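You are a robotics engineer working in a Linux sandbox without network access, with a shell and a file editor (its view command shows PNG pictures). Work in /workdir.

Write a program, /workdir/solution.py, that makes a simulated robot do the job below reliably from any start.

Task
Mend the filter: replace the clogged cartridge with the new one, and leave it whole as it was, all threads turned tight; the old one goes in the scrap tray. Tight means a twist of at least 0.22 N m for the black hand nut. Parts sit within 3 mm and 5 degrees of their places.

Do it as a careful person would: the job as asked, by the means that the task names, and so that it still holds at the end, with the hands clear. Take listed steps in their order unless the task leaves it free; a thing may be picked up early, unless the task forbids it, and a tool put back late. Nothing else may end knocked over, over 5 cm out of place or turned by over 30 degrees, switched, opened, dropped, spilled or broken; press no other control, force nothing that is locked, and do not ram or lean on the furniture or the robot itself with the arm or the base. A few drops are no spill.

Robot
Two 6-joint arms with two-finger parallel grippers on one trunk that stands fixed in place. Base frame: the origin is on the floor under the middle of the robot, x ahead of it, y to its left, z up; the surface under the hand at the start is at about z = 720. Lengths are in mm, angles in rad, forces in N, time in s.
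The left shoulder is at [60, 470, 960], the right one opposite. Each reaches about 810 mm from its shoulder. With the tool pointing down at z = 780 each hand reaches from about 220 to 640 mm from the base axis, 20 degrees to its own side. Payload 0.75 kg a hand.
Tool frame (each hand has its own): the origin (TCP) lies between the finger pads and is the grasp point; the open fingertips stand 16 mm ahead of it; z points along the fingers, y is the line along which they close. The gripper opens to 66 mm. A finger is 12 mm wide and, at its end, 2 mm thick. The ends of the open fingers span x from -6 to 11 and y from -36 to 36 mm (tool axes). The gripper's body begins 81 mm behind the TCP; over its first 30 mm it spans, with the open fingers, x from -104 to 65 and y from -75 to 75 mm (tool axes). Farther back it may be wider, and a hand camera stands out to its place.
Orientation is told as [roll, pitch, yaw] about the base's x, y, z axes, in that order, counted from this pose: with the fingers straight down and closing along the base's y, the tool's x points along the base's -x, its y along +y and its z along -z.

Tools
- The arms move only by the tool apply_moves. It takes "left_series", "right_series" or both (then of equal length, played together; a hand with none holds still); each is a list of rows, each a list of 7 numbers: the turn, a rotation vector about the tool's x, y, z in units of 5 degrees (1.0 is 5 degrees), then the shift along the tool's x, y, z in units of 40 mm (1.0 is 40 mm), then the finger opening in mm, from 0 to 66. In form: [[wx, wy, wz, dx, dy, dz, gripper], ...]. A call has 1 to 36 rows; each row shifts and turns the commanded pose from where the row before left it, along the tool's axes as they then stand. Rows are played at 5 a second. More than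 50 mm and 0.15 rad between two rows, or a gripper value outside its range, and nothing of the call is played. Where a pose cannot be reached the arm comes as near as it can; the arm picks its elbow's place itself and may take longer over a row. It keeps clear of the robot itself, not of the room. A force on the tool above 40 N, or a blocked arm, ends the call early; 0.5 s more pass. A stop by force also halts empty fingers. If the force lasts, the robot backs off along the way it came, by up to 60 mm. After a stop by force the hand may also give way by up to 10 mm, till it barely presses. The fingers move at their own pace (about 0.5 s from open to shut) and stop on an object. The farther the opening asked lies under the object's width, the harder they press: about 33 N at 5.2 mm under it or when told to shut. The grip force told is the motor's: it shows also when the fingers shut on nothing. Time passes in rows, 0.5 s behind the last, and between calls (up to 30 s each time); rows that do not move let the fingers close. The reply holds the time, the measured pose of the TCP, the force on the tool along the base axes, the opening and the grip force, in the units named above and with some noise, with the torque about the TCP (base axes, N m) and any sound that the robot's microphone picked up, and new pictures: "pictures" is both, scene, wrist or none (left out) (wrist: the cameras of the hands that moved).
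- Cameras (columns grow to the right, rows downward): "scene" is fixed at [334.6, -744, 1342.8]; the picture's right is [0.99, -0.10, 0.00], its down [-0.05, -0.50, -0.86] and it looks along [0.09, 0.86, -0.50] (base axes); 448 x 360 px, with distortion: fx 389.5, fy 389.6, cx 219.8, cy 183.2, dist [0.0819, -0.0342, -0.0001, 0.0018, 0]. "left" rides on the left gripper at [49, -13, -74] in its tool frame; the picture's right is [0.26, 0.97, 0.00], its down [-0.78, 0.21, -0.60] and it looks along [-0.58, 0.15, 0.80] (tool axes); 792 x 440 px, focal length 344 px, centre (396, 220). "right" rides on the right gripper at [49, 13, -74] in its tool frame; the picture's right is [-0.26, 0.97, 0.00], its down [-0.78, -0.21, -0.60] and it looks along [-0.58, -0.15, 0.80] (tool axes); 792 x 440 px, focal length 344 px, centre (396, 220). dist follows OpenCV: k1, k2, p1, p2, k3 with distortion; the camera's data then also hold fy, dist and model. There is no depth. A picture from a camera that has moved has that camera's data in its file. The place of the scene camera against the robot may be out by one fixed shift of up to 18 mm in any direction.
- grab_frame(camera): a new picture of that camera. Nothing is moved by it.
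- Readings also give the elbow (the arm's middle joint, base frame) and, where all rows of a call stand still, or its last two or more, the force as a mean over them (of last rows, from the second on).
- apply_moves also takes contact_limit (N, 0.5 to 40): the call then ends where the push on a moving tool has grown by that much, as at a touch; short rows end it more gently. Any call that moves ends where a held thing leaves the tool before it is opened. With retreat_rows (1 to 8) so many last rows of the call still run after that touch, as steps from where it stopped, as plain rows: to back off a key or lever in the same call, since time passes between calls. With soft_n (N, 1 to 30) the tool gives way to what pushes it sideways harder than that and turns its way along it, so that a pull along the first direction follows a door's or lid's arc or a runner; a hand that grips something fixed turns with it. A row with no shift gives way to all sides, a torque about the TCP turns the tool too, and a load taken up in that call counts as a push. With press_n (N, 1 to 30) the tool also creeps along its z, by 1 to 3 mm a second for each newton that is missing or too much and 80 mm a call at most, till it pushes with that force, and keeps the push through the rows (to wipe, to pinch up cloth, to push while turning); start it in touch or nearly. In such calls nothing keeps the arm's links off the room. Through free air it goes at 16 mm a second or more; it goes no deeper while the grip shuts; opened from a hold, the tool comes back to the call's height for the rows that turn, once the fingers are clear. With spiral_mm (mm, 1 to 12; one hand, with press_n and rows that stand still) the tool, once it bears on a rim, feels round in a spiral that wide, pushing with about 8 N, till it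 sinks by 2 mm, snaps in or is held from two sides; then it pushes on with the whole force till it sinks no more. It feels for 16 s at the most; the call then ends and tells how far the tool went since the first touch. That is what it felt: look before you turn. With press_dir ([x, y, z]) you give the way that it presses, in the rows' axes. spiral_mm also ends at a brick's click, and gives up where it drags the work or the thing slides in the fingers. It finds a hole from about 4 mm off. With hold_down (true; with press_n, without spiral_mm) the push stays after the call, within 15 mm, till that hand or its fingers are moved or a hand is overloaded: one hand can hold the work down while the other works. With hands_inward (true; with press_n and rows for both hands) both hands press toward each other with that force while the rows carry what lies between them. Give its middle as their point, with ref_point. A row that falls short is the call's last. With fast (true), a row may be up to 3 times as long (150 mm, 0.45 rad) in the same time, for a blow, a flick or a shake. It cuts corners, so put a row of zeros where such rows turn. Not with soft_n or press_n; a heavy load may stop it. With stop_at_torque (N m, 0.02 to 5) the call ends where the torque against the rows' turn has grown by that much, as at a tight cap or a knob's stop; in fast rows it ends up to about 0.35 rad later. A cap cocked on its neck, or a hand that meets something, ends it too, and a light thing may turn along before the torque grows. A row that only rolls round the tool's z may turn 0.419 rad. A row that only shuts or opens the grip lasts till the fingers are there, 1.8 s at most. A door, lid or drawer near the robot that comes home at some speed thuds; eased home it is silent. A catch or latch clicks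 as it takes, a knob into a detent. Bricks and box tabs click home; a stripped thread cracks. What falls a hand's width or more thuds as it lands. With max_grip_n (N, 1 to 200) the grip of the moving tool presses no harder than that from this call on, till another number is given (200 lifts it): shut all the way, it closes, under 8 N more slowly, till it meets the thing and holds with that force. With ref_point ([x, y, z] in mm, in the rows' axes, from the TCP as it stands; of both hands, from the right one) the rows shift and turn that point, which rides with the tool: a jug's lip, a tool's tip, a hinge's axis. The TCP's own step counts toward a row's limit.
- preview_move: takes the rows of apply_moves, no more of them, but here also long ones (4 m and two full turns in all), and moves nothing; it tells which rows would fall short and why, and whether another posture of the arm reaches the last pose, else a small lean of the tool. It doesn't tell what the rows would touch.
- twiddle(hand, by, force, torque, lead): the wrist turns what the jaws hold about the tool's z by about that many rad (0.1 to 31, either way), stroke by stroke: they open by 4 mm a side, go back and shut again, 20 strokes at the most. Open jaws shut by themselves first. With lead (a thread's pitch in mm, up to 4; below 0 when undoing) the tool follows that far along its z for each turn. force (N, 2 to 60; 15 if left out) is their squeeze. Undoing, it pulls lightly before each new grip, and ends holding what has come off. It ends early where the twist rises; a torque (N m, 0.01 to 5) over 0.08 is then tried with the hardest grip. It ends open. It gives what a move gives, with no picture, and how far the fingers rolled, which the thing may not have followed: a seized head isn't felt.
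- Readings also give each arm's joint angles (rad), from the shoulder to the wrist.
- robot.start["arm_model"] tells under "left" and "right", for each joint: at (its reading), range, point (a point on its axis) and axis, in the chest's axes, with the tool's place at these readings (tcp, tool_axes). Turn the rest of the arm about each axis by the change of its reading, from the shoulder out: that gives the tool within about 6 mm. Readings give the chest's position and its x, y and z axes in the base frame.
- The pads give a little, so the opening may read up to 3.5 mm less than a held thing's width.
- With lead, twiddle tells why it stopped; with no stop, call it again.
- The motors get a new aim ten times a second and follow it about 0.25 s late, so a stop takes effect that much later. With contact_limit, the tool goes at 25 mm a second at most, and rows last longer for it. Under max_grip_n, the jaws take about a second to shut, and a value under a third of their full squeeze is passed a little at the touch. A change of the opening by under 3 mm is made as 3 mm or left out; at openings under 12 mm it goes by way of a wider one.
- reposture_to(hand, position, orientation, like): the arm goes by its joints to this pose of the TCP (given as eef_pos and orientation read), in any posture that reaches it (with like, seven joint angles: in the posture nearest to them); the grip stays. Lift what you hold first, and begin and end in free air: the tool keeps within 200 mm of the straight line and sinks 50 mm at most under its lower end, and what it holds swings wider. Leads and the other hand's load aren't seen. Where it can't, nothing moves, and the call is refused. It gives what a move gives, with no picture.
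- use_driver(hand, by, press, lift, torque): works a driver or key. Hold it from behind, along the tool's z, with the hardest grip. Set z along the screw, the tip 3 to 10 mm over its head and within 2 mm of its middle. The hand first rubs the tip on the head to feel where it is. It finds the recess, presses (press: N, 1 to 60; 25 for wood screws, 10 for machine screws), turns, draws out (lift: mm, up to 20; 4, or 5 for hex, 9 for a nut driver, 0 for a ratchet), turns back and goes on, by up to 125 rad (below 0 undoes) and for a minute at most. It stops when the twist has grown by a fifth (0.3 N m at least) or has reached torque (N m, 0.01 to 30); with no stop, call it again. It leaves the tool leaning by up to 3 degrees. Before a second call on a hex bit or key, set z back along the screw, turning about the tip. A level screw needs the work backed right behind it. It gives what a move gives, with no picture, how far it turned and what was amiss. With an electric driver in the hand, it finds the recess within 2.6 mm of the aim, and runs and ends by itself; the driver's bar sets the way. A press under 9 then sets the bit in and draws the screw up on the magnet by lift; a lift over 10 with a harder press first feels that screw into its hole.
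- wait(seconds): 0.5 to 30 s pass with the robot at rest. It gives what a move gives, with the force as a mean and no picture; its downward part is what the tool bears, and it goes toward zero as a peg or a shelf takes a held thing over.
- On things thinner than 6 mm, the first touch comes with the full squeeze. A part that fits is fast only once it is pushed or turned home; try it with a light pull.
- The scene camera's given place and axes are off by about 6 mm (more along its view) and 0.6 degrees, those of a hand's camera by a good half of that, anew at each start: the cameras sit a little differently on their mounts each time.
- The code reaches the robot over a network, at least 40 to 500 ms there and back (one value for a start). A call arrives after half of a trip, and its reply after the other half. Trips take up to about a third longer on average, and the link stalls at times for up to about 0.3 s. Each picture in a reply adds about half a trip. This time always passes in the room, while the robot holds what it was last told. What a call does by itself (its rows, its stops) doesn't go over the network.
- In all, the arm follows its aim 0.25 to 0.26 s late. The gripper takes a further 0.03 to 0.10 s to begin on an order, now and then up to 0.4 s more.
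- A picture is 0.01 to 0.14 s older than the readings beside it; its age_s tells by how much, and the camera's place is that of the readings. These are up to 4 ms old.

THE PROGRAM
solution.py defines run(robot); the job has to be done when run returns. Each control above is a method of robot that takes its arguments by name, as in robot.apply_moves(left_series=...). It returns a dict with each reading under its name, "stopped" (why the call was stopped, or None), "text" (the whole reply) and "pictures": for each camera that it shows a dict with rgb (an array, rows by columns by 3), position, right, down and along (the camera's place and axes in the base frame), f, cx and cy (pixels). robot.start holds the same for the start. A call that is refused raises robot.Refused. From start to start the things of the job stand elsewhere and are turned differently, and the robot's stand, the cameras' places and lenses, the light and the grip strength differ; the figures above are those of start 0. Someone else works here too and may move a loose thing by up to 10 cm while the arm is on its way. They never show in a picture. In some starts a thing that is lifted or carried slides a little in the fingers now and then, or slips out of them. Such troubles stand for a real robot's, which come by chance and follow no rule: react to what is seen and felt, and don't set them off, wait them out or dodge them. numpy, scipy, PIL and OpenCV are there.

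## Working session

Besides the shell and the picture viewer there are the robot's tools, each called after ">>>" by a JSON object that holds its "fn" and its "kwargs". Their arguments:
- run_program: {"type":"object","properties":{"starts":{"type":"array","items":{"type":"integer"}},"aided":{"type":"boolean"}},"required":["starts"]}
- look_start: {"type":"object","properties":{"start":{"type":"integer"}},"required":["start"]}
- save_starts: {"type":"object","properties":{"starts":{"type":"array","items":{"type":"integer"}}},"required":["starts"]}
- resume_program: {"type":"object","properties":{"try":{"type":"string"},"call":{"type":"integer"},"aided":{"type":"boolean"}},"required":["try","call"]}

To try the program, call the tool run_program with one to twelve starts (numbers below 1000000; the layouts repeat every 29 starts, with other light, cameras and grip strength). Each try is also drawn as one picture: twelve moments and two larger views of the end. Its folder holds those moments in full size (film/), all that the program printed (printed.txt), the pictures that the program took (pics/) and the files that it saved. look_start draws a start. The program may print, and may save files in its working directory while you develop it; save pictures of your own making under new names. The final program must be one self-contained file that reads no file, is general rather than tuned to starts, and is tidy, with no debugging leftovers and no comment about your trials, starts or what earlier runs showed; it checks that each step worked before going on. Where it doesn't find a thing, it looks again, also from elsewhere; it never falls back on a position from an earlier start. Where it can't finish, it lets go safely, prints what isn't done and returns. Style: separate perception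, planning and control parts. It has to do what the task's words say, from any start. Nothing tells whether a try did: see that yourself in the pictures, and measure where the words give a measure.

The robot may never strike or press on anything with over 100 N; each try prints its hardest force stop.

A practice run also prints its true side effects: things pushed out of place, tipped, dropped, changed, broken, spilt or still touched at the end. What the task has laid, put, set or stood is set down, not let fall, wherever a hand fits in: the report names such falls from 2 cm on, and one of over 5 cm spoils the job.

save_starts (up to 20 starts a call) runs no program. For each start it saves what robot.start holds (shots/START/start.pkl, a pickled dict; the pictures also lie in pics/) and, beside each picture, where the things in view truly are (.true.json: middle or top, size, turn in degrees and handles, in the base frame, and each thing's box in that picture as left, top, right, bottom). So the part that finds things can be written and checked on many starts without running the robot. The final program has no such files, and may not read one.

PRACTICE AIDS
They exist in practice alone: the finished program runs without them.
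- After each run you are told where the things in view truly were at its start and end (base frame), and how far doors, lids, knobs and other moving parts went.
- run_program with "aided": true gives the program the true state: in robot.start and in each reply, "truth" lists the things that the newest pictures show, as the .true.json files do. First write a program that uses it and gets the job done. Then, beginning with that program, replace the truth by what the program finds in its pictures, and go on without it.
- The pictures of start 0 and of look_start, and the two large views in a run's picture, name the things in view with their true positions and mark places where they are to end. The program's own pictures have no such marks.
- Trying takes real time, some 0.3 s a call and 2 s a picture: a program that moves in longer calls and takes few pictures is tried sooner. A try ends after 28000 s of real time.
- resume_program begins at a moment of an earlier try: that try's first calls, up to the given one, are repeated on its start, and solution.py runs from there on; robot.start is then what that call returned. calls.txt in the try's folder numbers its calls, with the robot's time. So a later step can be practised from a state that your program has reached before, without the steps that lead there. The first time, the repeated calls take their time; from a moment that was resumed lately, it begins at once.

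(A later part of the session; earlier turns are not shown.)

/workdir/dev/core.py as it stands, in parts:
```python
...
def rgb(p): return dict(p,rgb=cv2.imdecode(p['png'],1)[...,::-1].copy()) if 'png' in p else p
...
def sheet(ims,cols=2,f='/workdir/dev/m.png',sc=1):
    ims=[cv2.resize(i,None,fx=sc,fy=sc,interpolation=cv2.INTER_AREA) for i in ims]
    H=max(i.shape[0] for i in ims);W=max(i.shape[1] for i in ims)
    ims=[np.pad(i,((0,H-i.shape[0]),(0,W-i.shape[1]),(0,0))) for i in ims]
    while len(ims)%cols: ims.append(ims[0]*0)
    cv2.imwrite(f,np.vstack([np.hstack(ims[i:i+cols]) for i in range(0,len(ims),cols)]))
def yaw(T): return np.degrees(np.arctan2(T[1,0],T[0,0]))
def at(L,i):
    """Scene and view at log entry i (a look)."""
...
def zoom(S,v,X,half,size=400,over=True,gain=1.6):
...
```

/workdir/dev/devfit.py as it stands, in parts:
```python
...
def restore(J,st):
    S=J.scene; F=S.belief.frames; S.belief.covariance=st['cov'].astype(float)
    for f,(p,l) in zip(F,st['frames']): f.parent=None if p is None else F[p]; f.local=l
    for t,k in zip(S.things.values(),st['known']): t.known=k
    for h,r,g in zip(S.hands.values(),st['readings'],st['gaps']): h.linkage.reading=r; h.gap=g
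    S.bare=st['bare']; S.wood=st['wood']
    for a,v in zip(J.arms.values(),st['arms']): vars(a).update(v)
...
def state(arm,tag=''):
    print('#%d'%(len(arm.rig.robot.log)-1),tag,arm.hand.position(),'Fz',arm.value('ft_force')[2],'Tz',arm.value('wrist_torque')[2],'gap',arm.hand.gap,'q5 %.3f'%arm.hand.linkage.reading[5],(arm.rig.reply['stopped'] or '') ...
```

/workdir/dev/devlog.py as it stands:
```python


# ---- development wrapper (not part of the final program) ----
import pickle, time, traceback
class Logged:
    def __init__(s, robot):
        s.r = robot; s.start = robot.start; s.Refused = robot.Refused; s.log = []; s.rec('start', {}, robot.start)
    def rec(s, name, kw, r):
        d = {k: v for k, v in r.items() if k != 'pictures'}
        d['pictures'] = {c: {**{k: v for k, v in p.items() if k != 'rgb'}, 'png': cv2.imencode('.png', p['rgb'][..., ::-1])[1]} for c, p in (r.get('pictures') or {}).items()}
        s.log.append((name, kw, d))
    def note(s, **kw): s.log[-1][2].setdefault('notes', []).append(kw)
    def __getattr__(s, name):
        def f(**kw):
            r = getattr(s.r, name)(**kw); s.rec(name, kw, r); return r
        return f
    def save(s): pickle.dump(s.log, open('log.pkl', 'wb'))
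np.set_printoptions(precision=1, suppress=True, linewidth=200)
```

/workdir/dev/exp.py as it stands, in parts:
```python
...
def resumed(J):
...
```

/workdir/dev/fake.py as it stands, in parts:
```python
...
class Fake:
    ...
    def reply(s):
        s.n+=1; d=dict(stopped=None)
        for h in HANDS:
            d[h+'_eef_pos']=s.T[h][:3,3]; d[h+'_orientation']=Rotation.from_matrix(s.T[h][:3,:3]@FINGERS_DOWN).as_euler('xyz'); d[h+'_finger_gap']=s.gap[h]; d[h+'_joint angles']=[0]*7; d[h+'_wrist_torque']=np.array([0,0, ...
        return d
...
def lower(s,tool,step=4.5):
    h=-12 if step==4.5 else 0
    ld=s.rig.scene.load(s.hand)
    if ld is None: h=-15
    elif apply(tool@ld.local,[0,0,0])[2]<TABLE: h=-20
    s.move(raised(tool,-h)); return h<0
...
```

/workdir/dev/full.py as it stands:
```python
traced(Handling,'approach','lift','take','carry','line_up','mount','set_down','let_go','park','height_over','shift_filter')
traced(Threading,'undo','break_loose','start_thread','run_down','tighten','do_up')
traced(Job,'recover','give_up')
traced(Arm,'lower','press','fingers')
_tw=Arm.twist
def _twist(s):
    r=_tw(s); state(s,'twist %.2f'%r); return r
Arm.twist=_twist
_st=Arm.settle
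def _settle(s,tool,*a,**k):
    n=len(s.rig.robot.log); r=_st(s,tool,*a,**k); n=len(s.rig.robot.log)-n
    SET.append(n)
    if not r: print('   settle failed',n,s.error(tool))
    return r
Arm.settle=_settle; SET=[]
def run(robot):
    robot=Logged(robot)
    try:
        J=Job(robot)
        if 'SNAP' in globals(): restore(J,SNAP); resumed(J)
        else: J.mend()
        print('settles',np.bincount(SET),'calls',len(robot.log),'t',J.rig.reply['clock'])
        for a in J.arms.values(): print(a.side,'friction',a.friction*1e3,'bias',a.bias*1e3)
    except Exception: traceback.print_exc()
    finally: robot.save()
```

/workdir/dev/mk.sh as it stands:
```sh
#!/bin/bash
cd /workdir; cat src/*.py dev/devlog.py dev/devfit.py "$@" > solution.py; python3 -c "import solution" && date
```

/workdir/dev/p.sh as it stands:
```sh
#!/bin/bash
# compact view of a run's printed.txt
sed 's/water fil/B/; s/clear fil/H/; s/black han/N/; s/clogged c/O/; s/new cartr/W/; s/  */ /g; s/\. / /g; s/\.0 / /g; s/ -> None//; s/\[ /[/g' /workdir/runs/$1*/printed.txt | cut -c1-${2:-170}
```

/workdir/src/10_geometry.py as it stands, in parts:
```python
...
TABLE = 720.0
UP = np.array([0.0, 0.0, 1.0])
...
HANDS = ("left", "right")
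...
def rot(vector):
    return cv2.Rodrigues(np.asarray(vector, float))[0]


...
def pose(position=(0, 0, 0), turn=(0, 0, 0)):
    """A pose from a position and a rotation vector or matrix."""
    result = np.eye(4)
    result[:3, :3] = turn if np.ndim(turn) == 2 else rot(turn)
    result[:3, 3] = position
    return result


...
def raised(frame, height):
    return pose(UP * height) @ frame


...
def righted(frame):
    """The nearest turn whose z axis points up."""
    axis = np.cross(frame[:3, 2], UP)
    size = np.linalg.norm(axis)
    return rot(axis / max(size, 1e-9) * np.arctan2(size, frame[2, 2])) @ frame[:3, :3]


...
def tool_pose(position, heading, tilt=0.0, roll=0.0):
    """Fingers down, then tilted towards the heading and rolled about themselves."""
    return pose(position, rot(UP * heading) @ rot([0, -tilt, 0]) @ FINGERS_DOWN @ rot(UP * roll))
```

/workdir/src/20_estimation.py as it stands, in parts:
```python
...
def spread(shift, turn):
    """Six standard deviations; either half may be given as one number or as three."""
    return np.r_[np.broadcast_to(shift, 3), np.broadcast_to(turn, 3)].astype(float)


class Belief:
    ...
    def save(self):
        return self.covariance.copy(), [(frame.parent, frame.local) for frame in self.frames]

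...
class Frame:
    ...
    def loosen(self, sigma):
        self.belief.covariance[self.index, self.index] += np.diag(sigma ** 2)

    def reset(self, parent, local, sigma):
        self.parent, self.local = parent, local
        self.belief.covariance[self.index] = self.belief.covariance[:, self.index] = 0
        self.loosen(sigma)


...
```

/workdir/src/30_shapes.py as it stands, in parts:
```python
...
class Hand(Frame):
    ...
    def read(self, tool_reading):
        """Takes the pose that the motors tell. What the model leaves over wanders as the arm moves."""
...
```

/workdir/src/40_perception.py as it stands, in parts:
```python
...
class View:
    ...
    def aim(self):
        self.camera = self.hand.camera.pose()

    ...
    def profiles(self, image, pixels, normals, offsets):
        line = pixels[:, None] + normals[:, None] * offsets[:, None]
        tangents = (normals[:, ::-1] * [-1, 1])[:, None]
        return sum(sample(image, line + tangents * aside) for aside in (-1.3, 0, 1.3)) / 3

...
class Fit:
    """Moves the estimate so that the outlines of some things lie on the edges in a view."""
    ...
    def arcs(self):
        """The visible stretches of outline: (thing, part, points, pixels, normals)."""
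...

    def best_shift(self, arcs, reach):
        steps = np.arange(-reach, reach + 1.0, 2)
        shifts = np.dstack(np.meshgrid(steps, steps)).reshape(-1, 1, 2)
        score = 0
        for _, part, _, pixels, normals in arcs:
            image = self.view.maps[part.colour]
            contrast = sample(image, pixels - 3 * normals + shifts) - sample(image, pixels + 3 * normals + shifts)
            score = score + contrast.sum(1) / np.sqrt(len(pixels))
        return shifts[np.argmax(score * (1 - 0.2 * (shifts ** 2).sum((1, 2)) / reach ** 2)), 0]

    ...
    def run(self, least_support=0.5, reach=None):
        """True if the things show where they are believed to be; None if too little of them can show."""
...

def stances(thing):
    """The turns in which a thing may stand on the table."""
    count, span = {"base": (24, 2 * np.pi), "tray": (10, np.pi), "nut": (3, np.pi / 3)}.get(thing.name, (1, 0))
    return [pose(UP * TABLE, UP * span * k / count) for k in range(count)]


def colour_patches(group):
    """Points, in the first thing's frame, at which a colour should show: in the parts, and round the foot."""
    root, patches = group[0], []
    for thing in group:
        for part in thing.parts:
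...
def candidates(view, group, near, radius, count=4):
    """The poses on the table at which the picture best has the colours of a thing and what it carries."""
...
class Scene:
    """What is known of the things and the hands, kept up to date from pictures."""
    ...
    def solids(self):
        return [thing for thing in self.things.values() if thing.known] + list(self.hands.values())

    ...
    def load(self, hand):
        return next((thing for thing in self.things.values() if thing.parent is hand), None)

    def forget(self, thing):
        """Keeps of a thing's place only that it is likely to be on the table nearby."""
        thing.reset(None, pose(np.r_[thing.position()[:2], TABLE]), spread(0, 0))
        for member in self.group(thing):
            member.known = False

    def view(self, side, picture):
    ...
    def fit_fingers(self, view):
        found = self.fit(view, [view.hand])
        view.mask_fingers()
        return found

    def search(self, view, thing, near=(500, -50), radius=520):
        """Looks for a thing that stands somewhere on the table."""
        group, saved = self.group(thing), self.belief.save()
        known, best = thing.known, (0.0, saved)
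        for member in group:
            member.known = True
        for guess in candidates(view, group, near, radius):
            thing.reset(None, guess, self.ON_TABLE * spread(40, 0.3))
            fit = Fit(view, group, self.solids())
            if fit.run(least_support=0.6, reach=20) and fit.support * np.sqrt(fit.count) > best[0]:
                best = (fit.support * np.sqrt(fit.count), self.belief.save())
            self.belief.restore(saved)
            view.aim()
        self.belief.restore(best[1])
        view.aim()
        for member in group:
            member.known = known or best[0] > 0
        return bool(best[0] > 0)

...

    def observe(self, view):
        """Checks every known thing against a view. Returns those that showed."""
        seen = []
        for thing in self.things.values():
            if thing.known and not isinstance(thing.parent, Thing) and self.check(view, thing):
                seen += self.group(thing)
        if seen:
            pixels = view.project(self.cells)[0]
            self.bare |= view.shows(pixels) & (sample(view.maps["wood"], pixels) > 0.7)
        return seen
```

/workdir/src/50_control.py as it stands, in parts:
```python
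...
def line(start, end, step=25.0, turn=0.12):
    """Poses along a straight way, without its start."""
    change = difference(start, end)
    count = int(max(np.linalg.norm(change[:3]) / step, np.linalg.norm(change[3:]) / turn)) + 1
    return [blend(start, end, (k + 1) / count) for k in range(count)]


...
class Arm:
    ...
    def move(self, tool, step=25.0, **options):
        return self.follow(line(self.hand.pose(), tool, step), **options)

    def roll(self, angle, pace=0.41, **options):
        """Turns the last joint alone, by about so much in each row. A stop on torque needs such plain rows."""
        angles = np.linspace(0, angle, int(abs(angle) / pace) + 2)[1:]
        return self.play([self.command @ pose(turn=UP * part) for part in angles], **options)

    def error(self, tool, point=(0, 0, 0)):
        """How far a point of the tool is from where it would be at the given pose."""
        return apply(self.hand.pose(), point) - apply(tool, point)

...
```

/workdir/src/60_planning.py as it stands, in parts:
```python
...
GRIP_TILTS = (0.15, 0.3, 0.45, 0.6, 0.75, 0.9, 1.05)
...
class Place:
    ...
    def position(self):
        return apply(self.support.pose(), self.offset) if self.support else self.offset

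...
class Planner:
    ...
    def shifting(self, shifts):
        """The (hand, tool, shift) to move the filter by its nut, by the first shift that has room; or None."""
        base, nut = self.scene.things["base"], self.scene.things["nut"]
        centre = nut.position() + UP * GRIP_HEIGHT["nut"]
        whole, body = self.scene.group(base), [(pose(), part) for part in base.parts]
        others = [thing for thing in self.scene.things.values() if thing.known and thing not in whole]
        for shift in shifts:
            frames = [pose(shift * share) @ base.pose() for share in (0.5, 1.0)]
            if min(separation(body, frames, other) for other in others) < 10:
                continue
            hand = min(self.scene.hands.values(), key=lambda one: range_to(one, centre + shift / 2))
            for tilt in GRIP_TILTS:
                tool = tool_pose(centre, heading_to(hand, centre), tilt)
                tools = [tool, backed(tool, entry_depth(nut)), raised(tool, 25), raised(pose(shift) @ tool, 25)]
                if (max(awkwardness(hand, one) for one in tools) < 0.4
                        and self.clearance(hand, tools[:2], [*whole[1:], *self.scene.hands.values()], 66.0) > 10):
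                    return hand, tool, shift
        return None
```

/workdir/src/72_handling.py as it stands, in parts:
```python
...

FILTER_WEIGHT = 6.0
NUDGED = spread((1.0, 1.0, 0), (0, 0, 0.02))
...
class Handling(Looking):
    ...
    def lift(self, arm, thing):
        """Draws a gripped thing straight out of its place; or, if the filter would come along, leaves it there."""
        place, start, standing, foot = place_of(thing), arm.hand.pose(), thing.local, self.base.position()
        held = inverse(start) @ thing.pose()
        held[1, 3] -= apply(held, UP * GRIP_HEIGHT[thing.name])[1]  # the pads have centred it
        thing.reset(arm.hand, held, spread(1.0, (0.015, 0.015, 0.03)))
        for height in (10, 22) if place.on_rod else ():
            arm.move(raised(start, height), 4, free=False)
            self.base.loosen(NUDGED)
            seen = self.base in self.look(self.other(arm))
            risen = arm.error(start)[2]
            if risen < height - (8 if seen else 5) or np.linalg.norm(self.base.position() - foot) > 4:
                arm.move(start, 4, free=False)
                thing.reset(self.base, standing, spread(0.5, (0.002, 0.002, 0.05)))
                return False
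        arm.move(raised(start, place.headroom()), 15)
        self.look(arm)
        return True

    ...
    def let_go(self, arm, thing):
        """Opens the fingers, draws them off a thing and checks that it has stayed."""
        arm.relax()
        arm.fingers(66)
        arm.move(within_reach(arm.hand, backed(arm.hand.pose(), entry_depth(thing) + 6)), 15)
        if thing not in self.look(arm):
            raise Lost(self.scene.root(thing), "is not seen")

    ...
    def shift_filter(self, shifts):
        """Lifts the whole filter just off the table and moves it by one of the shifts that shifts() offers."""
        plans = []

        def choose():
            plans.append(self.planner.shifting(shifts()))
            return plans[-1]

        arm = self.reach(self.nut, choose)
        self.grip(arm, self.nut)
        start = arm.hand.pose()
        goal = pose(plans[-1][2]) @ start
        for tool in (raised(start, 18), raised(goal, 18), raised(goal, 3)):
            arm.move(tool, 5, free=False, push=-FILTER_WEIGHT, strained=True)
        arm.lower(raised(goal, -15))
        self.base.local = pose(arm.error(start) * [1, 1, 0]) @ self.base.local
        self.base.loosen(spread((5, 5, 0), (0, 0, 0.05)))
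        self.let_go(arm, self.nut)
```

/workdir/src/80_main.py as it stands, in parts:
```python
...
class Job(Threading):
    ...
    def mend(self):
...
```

```bash
cd /workdir && cp -r src bak/src_1229d && export OMP_NUM_THREADS=1 && python3 - <<'E'
def sub(f,a,b):
    s=open(f).read(); assert s.count(a)==1,(f,a,s.count(a)); open(f,'w').write(s.replace(a,b))
P='src/40_perception.py'
sub(P,'''    def best_shift(self, arcs, reach):''','''    def contrast(self):
        """How well the outlines, as they lie now, part their colours from the surroundings."""
        offsets = np.array([-10.0, -6, -2, 2, 6, 10])
        steps = [self.view.profiles(self.view.maps[part.colour], pixels, normals, offsets) @ -np.sign(offsets)
                 for _, part, _, pixels, normals in self.arcs()]
        return sum(map(np.sum, steps)) / np.sqrt(1 + sum(map(len, steps)))

    def best_shift(self, arcs, reach):''')
sub(P,'''def stances(thing):
    """The turns in which a thing may stand on the table."""
    count, span = {"base": (24, 2 * np.pi), "tray": (10, np.pi), "nut": (3, np.pi / 3)}.get(thing.name, (1, 0))
    return [pose(UP * TABLE, UP * span * k / count) for k in range(count)]
''','''def stances(thing):
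    """The turns in which a thing may stand on the table."""
    count, span = {"base": (24, 2 * np.pi), "tray": (10, np.pi), "nut": (3, np.pi / 3)}.get(thing.name, (1, 0))
    return [pose(UP * TABLE, UP * span * k / count) for k in range(count)]


def flipped(thing, former):
    """The plate's outline is the same after half a turn; one that has been moved has not been turned so far."""
    return thing.name == "base" and former[:3, 3].any() and former[:3, 0] @ thing.pose()[:3, 0] < 0
''')
old=open(P).read(); i=old.index('    def search(self'); j=old.index('    def observe(self')
new='''    def best_turn(self, view, thing):
        """A thing's pose, turned about its own axis to where its outline best follows its colour."""
        start, scores = thing.local, []
        turned = [start @ pose(turn=UP * angle) for angle in np.arange(36) * np.pi / 18]
        for thing.local in turned:
            scores.append(Fit(view, [thing], self.solids()).contrast())
        thing.local = start
        return turned[np.argmax(scores)]

    def search(self, view, thing, near=(500, -50), radius=520):
        """Looks for a thing that stands somewhere on the table."""
        group, saved, former = self.group(thing), self.belief.save(), thing.pose()
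        known, best = thing.known, (0.0, saved)
        for member in group:
            member.known = True
        for guess in candidates(view, group, near, radius):
            for _ in range(2):
                thing.reset(None, guess, self.ON_TABLE * spread(40, 0.3))
                fit = Fit(view, group, self.solids())
                found, score = fit.run(least_support=0.3, reach=20), fit.support ** 2 * np.sqrt(fit.count)
                if found and fit.support >= 0.6 and score > best[0] and not flipped(thing, former):
                    best = (score, self.belief.save())
                guess = self.best_turn(view, thing) if found and thing.name == "base" else None
                self.belief.restore(saved)
                view.aim()
                if guess is None:
                    break
        self.belief.restore(best[1])
        view.aim()
        for member in group:
            member.known = known or best[0] > 0
        return bool(best[0] > 0)

    def check(self, view, thing):
        """Fits a thing where it is believed to be or, if it fits better there, to where it has slid, spun or gone."""
        group, before = self.group(thing), self.belief.save()
        fit = Fit(view, group, self.solids())
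        found = fit.run(least_support=0.4)
        if found is None or found and fit.support > 0.7:
            return found
        after = self.belief.save()
        for spun in (False, True) if thing.name == "base" and fit.count > 120 else (False,):
            self.belief.restore(before)
            thing.local = self.best_turn(view, thing) if spun else thing.local
            thing.loosen(spread(5, 0.08) if thing.parent else self.ON_TABLE * spread(10, 0.1))
            if self.fit(view, group, least_support=max(0.6, fit.support + 0.12)):
                return True
        self.belief.restore(after)
        view.aim()
        return found or (thing.parent is None and fit.support < 0.3 and self.search(view, thing, thing.position(), 130))

'''
open(P,'w').write(old[:i]+new+old[j:])
sub(P,'''        thing.reset(None, pose(np.r_[thing.position()[:2], TABLE]), spread(0, 0))''','''        thing.reset(None, pose(np.r_[thing.position()[:2], TABLE], righted(thing.pose())), spread(0, 0))''')
E
cat > dev/y3.py <<'E'
# search for the base afresh in logged views and in the saved starts
exec(open('/workdir/dev/core.py').read())
def before(L,i):
    j=i-1
    while j>0 and not [n for n in L[j][2].get('notes',[]) if 'state' in n]: j-=1
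    S=at(L,j)[0] if j>0 else Scene(); (c,p),=L[i][2]['pictures'].items()
    return S,S.view(c,rgb(p))
if sys.argv[1]=='shots':
  for d in sorted(glob.glob('/workdir/shots/*'),key=lambda s:int(s.split('/')[-1]))[int(sys.argv[2])::2]:
    st=pickle.load(open(d+'/start.pkl','rb')); T={}
    for f in glob.glob(d+'/pics/*.true.json'):
        for t in json.load(open(f))['things']: T[t['name']]=t
    b=T['water filter base']; y=np.radians(b['yaw']); r=np.array(b['centre'])-rot(UP*y)@[43.3,9,77]; out=[]
    for h in HANDS:
        S=Scene(); v=S.view(h,st['pictures'][h]); S.fit_fingers(v); B=S.things['base']; t0=time.time()
        if S.search(v,B): out.append('%s d%.0f y%.0f %.0fs'%(h[0],np.linalg.norm(B.position()-r),(yaw(B.pose())-b['yaw']+180)%360-180,time.time()-t0))
    if out: print(d.split('/')[-1],*out,end=' | ',flush=True)
else:
  L=load(sys.argv[1]); 
  for i in map(int,sys.argv[3:]):
    S,v=before(L,i); B=S.things['base']; t0=time.time()
    if sys.argv[2]=='search':
        S.forget(B); B.local=pose(); S.observe(v); r=S.search(v,B)
    else: r=S.check(v,B)
    print(i,r,B.position()[:2],round(yaw(B.pose())),'%.1fs'%(time.time()-t0),end=' | ')
  print()
E
python3 dev/y3.py 023_start73 search 8 11 13 15 18 20 22 24 27 29 44 156 179 2>&1 | tail; python3 dev/y3.py 023_start73 check 11 13 15 18 20 22 24 27 29 44 63 70 73 84 128 149 151 156 2>&1 | tail
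(python3 dev/y3.py shots 0 2>&1 | tail -5 > /tmp/a0) & (python3 dev/y3.py shots 1 2>&1 | tail -5 >/tmp/a1); wait; cat /tmp/a0; echo; cat /tmp/a1
```

```text
8 True [521.9 110.9] -136 5.5s | 11 True [528.9 114.9] -135 5.3s | 13 True [528.5 119.4] -135 3.8s | 15 True [528.9 116.1] -135 3.1s | 18 True [529.4 116.1] -135 2.4s | 20 True [532.7 108.6] -136 1.4s | 22 True [531.4 108.4] -136 4.9s | 24 True [532.1 109.2] -135 4.1s | 27 True [532.6 109.8] -138 2.8s | 29 True [533.4 109. ] -137 2.0s | 44 True [524.7 116.5] -138 1.3s | 156 True [492.2 146.6] -131 2.3s | 179 True [489.6 145.9] -131 1.9s | 
11 True [530.9 112.8] -134 1.1s | 13 True [527.1 118.4] -135 1.1s | 15 True [530.1 115.3] -135 0.7s | 18 True [527.2 116. ] -46 0.7s | 20 True [531.5 108.4] -136 1.3s | 22 True [531.4 108.4] -135 1.3s | 24 True [532.3 109.1] -135 1.3s | 27 True [531.9 109.2] -137 1.1s | 29 True [533.2 108.6] -137 1.3s | 44 True [525.  114.4] -138 1.2s | 63 True [491.8 144.8] -73 1.4s | 70 True [492.7 149.2] -135 1.3s | 73 True [491.9 144. ] -73 1.5s | 84 False [491.9 144. ] -73 2.8s | 128 True [492.2 147. ] -131 1.0s | 149 True [492.3 143.9] -75 0.1s | 151 True [489.8 143.1] -133 0.8s | 156 True [492.4 147.3] -131 0.6s | 
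0 r d6 y-1 2s | 2 l d2 y3 2s r d15 y-1 3s | 4 l d7 y0 3s r d8 y0 3s | 6 r d11 y-3 3s | 8 l d8 y-2 2s r d14 y-3 2s | 10 l d27 y-87 1s r d13 y-5 2s | 12 l d9 y-1 2s r d5 y4 2s | 16 l d14 y-2 2s r d5 y0 4s | 18 l d15 y0 2s r d6 y-1 3s | 20 l d4 y-2 2s r d12 y-2 2s | 22 r d15 y-2 2s | 24 l d10 y-0 2s r d15 y-2 1s | 26 r d4 y-3 3s | 28 l d19 y-4 2s r d14 y2 3s | 58 r d7 y-1 2s | 116 r d5 y-2 2s | 2017 r d6 y-0 2s | 5001 l d15 y94 2s r d2 y-1 2s | 9012 r d19 y-3 3s | 20002 r d7 y2 3s | 44444 l d14 y-2 4s r d4 y0 3s | 123456 l d10 y-1 3s | 345678 l d19 y-2 2s r d8 y-5 2s | 
3 l d9 y-1 2s r d23 y3 2s | 7 l d8 y-2 2s | 9 l d15 y-3 2s r d5 y1 2s | 17 r d4 y1 1s | 19 l d11 y-0 2s | 21 r d3 y2 2s | 25 l d15 y4 3s r d8 y-1 4s | 27 r d9 y-4 2s | 29 r d10 y-1 3s | 87 r d7 y-0 1s | 1003 r d5 y1 2s | 3456 l d7 y89 2s | 7777 l d10 y-1 2s | 12345 l d5 y-1 2s r d9 y-2 3s | 31337 r d8 y2 2s | 55001 r d5 y1 2s | 777001 r d7 y0 3s | 
```

```bash
cd /workdir && export OMP_NUM_THREADS=1 && cat > dev/y4.py <<'E'
# re-check the base in every logged look; report jumps against the logged estimate
exec(open('/workdir/dev/core.py').read())
for run in sys.argv[1:]:
    L=load(run); n=0; out=[]
    for i,(nm,kw,d) in enumerate(L):
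        if nm!='grab_frame' or not [x for x in d.get('notes',[]) if 'state' in x]: continue
        S,v=at(L,i); B=S.things['base']
        if not B.known: continue
        p,y=B.position().copy(),yaw(B.pose()); r=S.check(v,B); n+=1
        dy=(yaw(B.pose())-y+180)%360-180; dp=np.linalg.norm(B.position()-p)
        T=[t['yaw'] for t in d.get('truth',[]) if 'base' in t['name']]
        if abs(dy)>6 or dp>3: out.append('%d:%s %.0f->%.0f d%.0f %s'%(i,kw['camera'][0],y,y+dy,dp,T))
    print(run,n,out,flush=True)
E
(python3 dev/y4.py 023_start83 019_start44 018_start25 2>&1 | tail -4 > /tmp/a0) & (python3 dev/y4.py 019_start54 019_start55 021_start51 2>&1 | tail -4 >/tmp/a1); wait; cut -c1-900 /tmp/a0 /tmp/a1
python3 - <<'E'
exec(open('/workdir/dev/core.py').read())
ims=[]
for n in (10,5001,3456):
    st=pickle.load(open(f'/workdir/shots/{n}/start.pkl','rb')); S=Scene(); v=S.view('left',st['pictures']['left']); S.fit_fingers(v); B=S.things['base']; S.search(v,B); ims.append(zoom(S,v,B.position()+UP*60,150))
sheet(ims,3)
E
```

```text
023_start83 98 []
019_start44 135 ['701:l -118->-139 d0 [41.0]', '736:r -99->-185 d9 [175.0]']
018_start25 66 ['294:l -99->-107 d1 [-106.0]', '297:l -99->-109 d1 [-109.0]', '300:l -99->-111 d1 [-110.0]']
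019_start54 161 ['46:l -98->-107 d2 [-107.0]', '48:l -98->-107 d2 [-107.0]', '616:r 103->198 d3 [-161.0]', '683:r 15->-91 d4 [-91.0]']
019_start55 95 []
021_start51 69 ['18:r -104->-62 d0 [-61.0]', '20:r -104->-62 d0 [-61.0]', '22:r -104->-62 d1 [-61.0]', '24:r -104->-62 d0 [-61.0]', '27:l -103->-60 d1 [-61.0]', '29:l -103->-61 d0 [-61.0]', '31:l -103->-61 d1 [-61.0]', '33:l -103->-61 d0 [-61.0]', '48:l -103->-61 d2 [-61.0]', '68:l -110->-64 d1 [-64.0]', '88:l -113->-67 d1 [-67.0]', '107:l -116->-70 d1 [-70.0]', '133:l -119->-73 d1 [-73.0]', '154:l -122->-76 d1 [-76.0]', '174:l -124->-79 d1 [-79.0]', '195:l -127->-81 d1 [-81.0]', '219:l -128->-81 d1 [-81.0]', '240:l -129->-83 d1 [-83.0]', '259:l -130->-84 d1 [-84.0]', '278:l -132->-86 d1 [-86.0]', '303:r -134->-88 d2 [-88.0]', '322:l -140->-96 d1 [-95.0]', '342:l -140->-94 d1 [-94.0]']
```

View /workdir/dev/m.png

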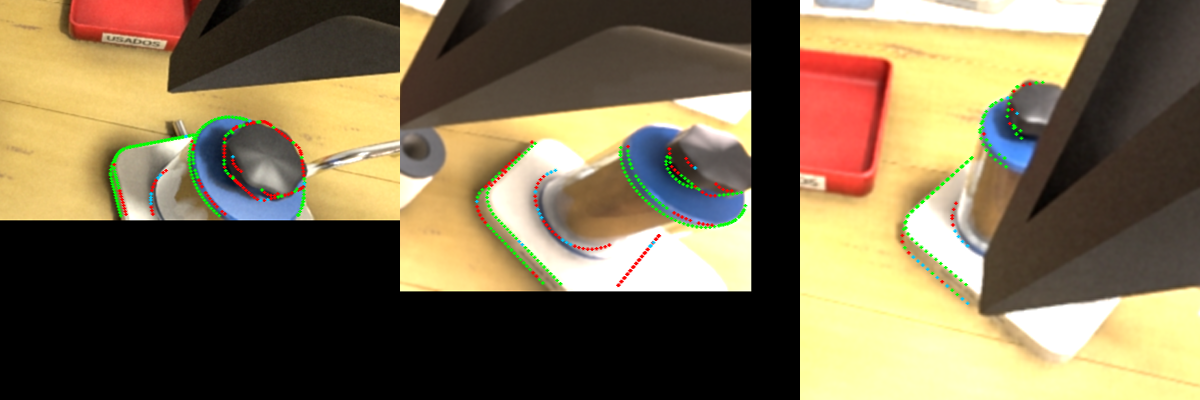

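```bash
cd /workdir && export OMP_NUM_THREADS=1 && cat > dev/ed.py <<'E'
def sub(f,a,b):
    f='/workdir/src/'+[x for x in __import__('os').listdir('/workdir/src') if x.startswith(f)][0]
    s=open(f).read(); assert s.count(a)==1,(f,a,s.count(a)); open(f,'w').write(s.replace(a,b))
E
python3 - <<'E'
exec(open('/workdir/dev/ed.py').read())
sub('50','''    def roll(self, angle''','''    def haul(self, tool, weight):
        """Takes a heavy load to a pose in short stretches. Returns its weight, corrected by how the tool has hung."""
        for stop in line(self.hand.pose(), tool, 13):
            self.move(stop, 5, free=False, push=-weight, strained=True)
            weight = np.clip(weight - 0.5 * self.error(stop)[2], 3, 16)
        return weight

    def roll(self, angle''')
sub('72','''        start = arm.hand.pose()
        goal = pose(plans[-1][2]) @ start
        for tool in (raised(start, 18), raised(goal, 18), raised(goal, 3)):
            arm.move(tool, 5, free=False, push=-FILTER_WEIGHT, strained=True)
        arm.lower(raised(goal, -15))
        self.base.local = pose(arm.error(start) * [1, 1, 0]) @ self.base.local
        self.base.loosen(spread((5, 5, 0), (0, 0, 0.05)))
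        self.let_go(arm, self.nut)
''','''        start, weight = arm.hand.pose(), FILTER_WEIGHT
        goal = pose(plans[-1][2]) @ start
        try:
            for tool in (raised(start, 20), raised(goal, 20), raised(goal, 4)):
                weight = arm.haul(tool, weight)
        finally:
            shift = pose(arm.error(start) * [1, 1, 0])
            self.base.local = shift @ self.base.local
            self.base.loosen(spread((5, 5, 0), (0, 0, 0.05)))
            arm.lower(raised(shift @ start, -15))
        self.let_go(arm, self.nut)
''')
sub('72','FILTER_WEIGHT = 6.0','FILTER_WEIGHT = 7.0')
sub('72','''            risen = arm.error(start)[2]
            if risen < height - (8 if seen else 5) or np.linalg.norm(self.base.position() - foot) > 4:''','''            sag = (8 if seen else 5) + (0 if thing is self.nut else 6)
            if arm.error(start)[2] < height - sag or np.linalg.norm(self.base.position() - foot) > 4:''')
sub('60','''            for tilt in GRIP_TILTS:
                tool = tool_pose(centre''','''            for tilt in (0.6, 0.45, 0.75, 0.3, 0.15):  # a tilted hand keeps the elbow bent
                tool = tool_pose(centre''')
E
sed -i 's/    if ld is None: h=-15/    if ld is None: h=-15/' dev/fake.py
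(timeout 560 python3 dev/fake.py 5 15 22 2>&1 | grep slide) & (timeout 560 python3 dev/fake.py 11 18 2>&1 | grep slide); wait
sed -i "s/^traced(Arm,'lower','press','fingers')/traced(Arm,'lower','haul')/" dev/full.py
python3 - <<'E'
s=open('/workdir/dev/full.py').read()
s=s.replace("r=_tw(s); state(s,'twist %.2f'%r); return r","r=_tw(s)\n    if abs(r)>.12: state(s,'twist %.2f'%r)\n    return r")
s=s.replace("        for a in J.arms.values(): print(a.side,'friction',a.friction*1e3,'bias',a.bias*1e3)\n","        print('\\n'*0+'TROUBLES',TROUBLES,'\\n'+'.'*2500)\n")
s+='''
TROUBLES=[]
_rec=Job.recover
def _recover(s,t):
    TROUBLES.append('#%d %s'%(len(s.rig.robot.log)-1,str(t)[:60])); return _rec(s,t)
Job.recover=_recover
'''
s=s.replace(",'\\n'+'.'*2500)",")")
open('/workdir/dev/full.py','w').write(s)
E
cat dev/full.py | tail -22
```

```text
   slide ('left', np.float64(0.6), [-0.89, 0.5, 1.57, -0.0, 0.47, -0.0], array([-14.9,  18.3,   0. ]))
   slide ('left', np.float64(0.6), [-0.89, 0.43, 1.69, -0.0, 0.42, 0.0], array([ 14.9, -18.3,   0. ]))
   slide ('left', np.float64(0.6), [-0.83, 0.5, 1.57, -0.0, 0.47, -0.0], array([-16.4,  17.9,   0. ]))
   slide ('left', np.float64(0.6), [-0.83, 0.43, 1.69, -0.0, 0.42, 0.0], array([ 16.4, -17.9,   0. ]))
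   slide ('left', np.float64(0.6), [-0.65, 0.54, 1.5, -0.0, 0.5, -0.0], array([-30.5,  23.3,   0. ]))
   slide ('left', np.float64(0.6), [-0.65, 0.43, 1.69, -0.0, 0.42, -0.0], array([ 30.5, -23.3,   0. ]))
   slide ('left', np.float64(0.6), [-0.66, 0.57, 1.44, 0.0, 0.53, -0.0], array([-38.2,  29.5,   0. ]))
   slide ('left', np.float64(0.6), [-0.66, 0.43, 1.69, 0.0, 0.42, -0.0], array([ 38.2, -29.5,   0. ]))
   slide ('left', np.float64(0.6), [-0.83, 0.53, 1.51, -0.0, 0.49, -0.0], array([-23.6,  25.7,   0. ]))
   slide ('left', np.float64(0.6), [-0.83, 0.43, 1.69, -0.0, 0.42, 0.0], array([ 23.6, -25.7,   0. ]))
def _settle(s,tool,*a,**k):
    n=len(s.rig.robot.log); r=_st(s,tool,*a,**k); n=len(s.rig.robot.log)-n
    SET.append(n)
    if not r: print('   settle failed',n,s.error(tool))
    return r
Arm.settle=_settle; SET=[]
def run(robot):
    robot=Logged(robot)
    try:
        J=Job(robot)
        if 'SNAP' in globals(): restore(J,SNAP); resumed(J)
        else: J.mend()
        print('settles',np.bincount(SET),'calls',len(robot.log),'t',J.rig.reply['clock'])
        print('\n'*0+'TROUBLES',TROUBLES)
    except Exception: traceback.print_exc()
    finally: robot.save()

TROUBLES=[]
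_rec=Job.recover
def _recover(s,t):
    TROUBLES.append('#%d %s'%(len(s.rig.robot.log)-1,str(t)[:60])); return _rec(s,t)
Job.recover=_recover
```

```bash
cd /workdir && python3 - <<'E'
exec(open('/workdir/dev/ed.py').read())
sub('60','(0.6, 0.45, 0.75, 0.3, 0.15)','(0.45, 0.3, 0.6, 0.15, 0.75)')
s=open('/workdir/dev/full.py').read()
i=s.index('def run(robot):'); j=s.index('TROUBLES=[]')
s=s[:i]+'''def run(robot):
    import io, contextlib
    robot=Logged(robot); out=io.StringIO()
    try:
        with contextlib.redirect_stdout(out):
            J=Job(robot)
            if 'SNAP' in globals(): restore(J,SNAP); resumed(J)
            else: J.mend()
        print('settles',np.bincount(SET),'calls',len(robot.log),'t',J.rig.reply['clock'])
    except Exception: traceback.print_exc()
    finally:
        robot.save(); open('trace.txt','w').write(out.getvalue())
        print(*[l[:150] for l in out.getvalue().split('\\n') if l[:3] in('Tro','Not','The') or 'approach False' in l or ' twist ' in l or 'height_over' in l and '<' in l],sep='\\n'); print('AT',[t.split()[0] for t in TROUBLES])
'''+s[j:]
open('/workdir/dev/full.py','w').write(s)
E
sed -i 's#/workdir/runs/$1\*/printed.txt#$(ls /workdir/runs/$1*/trace.txt 2>/dev/null || ls /workdir/runs/$1*/printed.txt)#' dev/p.sh; python3 - <<'E'
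s=open('/workdir/dev/full.py').read()
s=s.replace("print(*[l[:150] for l in out.getvalue().split('\\n') if l[:3] in('Tro','Not','The') or 'approach False' in l or ' twist ' in l or 'height_over' in l and '<' in l],sep='\\n')",
"print(*[l[:110] if l[0]!='#' and l[0]!=' ' else ' '.join(l.split()[:3])[:18] for l in out.getvalue().split('\\n') if l[:3] in('Tro','Not','The') or 'approach False' in l or ' twist ' in l or 'height_over' in l and '<' in l],sep=' | ')")
open('/workdir/dev/full.py','w').write(s)
E
dev/mk.sh dev/full.py
```

```text
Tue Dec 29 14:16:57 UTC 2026
```

>>> {"fn": "run_program", "kwargs": {"starts": [63,70,84,60]}}

```text
start 63: the program ran to its end; ended at 753 s after 449 calls; force stops 2, the hardest at 40 N; side effects: none; picture: runs/024_start63/film.png
truly, at the start (base frame, mm): water filter base middle [511.0, 73.0, 797.0], turned -122.0 degrees; new cartridge middle [413.0, -91.0, 770.0], turned -1.0 degrees; clear filter housing middle [526.0, 114.0, 805.0], turned -122.0 degrees; black hand nut middle [526.0, 114.0, 877.0], turned -122.0 degrees; clogged cartridge middle [526.0, 114.0, 804.0], turned -122.0 degrees; filter scrap top [610.0, 290.0, 724.0], turned -87.0 degrees
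truly, at the end (base frame, mm): water filter base middle [517.0, 72.0, 797.0], turned -116.0 degrees; new cartridge middle [528.0, 115.0, 804.0], turned 12.0 degrees; clear filter housing middle [528.0, 114.0, 805.0], turned -118.0 degrees; black hand nut middle [528.0, 115.0, 877.0], turned -71.0 degrees; clogged cartridge middle [615.0, 289.0, 774.0], turned -106.0 degrees; filter scrap top [610.0, 290.0, 724.0], turned -87.0 degrees
settles [26  9  6  4  1  3] calls 450 t 753.2
Trouble: the left arm was stopped: stopped in row 6 (left hand): the force on the tool passed its limit at 40  | Trouble: the left arm was stopped: stopped in row 6 (left hand): the force on the tool passed its limit at 40  | < height_over -0.1 | < height_over -0.0 | < height_over 0.14 | #417 twist 0.37 | #418 twist 0.47 | The filter is mended.
AT ['#42', '#61']

start 70: the program ran to its end; ended at 662 s after 383 calls; force stops 0; side effects: none; picture: runs/024_start70/film.png
truly, at the start (base frame, mm): water filter base middle [441.0, -273.0, 797.0], turned -122.0 degrees; new cartridge middle [529.0, -64.0, 770.0], turned -27.0 degrees; clear filter housing middle [456.0, -232.0, 805.0], turned -122.0 degrees; black hand nut middle [456.0, -232.0, 877.0], turned -122.0 degrees; clogged cartridge middle [456.0, -232.0, 804.0], turned -122.0 degrees; filter scrap top [610.0, 190.0, 724.0], turned -87.0 degrees; scrap tray middle [610.0, 190.0, 737.0], turned -87.0 degrees
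truly, at the end (base frame, mm): water filter base middle [438.0, -265.0, 797.0], turned -126.0 degrees; new cartridge middle [456.0, -226.0, 804.0], turned -40.0 degrees; clear filter housing middle [456.0, -226.0, 805.0], turned -125.0 degrees; black hand nut middle [456.0, -225.0, 877.0], turned -98.0 degrees; clogged cartridge middle [611.0, 191.0, 774.0], turned -68.0 degrees; filter scrap top [610.0, 190.0, 724.0], turned -87.0 degrees
settles [29  9  2  0  0  3] calls 384 t 661.4
#38 twist -0.13 | < height_over 0.54 | < height_over 0.58 | < height_over 0.72 | #375 twist 0.38 | #376 twist 0.48 | The filter is mended.
AT []

start 84: the program ran to its end; ended at 388 s after 203 calls; force stops 0; side effects: none; picture: runs/024_start84/film.png
truly, at the start (base frame, mm): water filter base middle [541.0, -270.0, 797.0], turned -70.0 degrees; new cartridge middle [461.0, -4.0, 770.0], turned 34.0 degrees; clear filter housing middle [518.0, -232.0, 805.0], turned -70.0 degrees; black hand nut middle [518.0, -232.0, 877.0], turned -70.0 degrees; clogged cartridge middle [518.0, -232.0, 804.0], turned -70.0 degrees; filter scrap top [610.0, 90.0, 724.0], turned -87.0 degrees; scrap tray middle [610.0, 90.0, 737.0], turned -87.0 degrees
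truly, at the end (base frame, mm): water filter base middle [425.0, -219.0, 797.0], turned 150.0 degrees; new cartridge middle [461.0, -4.0, 770.0], turned 34.0 degrees; clear filter housing middle [466.0, -233.0, 805.0], turned -166.0 degrees; black hand nut middle [467.0, -232.0, 884.0], turned -105.0 degrees; clogged cartridge middle [467.0, -232.0, 804.0], turned 150.0 degrees; filter scrap top [610.0, 90.0, 724.0], turned -87.0 degrees
settles [14  6  5  1] calls 204 t 387.8
Trouble: the base is not seen | #58 twist -0.23 | #67 twist -0.14 | Trouble: the base is not seen | Trouble: the base is not seen | Trouble: the base is not seen | Trouble: the base is not seen | Not done: take the nut off; take the housing off; put the old cartridge in the tray; put the new cartridge in;
AT ['#33', '#71', '#91', '#155']

start 60: the program ran to its end; ended at 633 s after 369 calls; force stops 0; side effects: none; picture: runs/024_start60/film.png
truly, at the start (base frame, mm): water filter base middle [434.0, 51.0, 797.0], turned -76.0 degrees; new cartridge middle [611.0, -106.0, 770.0], turned -146.0 degrees; clear filter housing middle [415.0, 91.0, 805.0], turned -76.0 degrees; black hand nut middle [415.0, 91.0, 877.0], turned -76.0 degrees; clogged cartridge middle [415.0, 91.0, 804.0], turned -76.0 degrees; filter scrap top [610.0, 240.0, 724.0], turned -87.0 degrees
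truly, at the end (base frame, mm): water filter base middle [434.0, 51.0, 797.0], turned -78.0 degrees; new cartridge middle [416.0, 91.0, 804.0], turned -122.0 degrees; clear filter housing middle [416.0, 91.0, 805.0], turned -73.0 degrees; black hand nut middle [416.0, 91.0, 877.0], turned -64.0 degrees; clogged cartridge middle [613.0, 240.0, 774.0], turned -53.0 degrees; filter scrap top [610.0, 240.0, 724.0], turned -87.0 degrees
settles [30  7  2  1] calls 370 t 632.8
< height_over 0.72 | Trouble: the housing is not seen | < height_over 0.21 | < height_over -0.2 | #362 twist 0.43 | The filter is mended.
AT ['#214']
```

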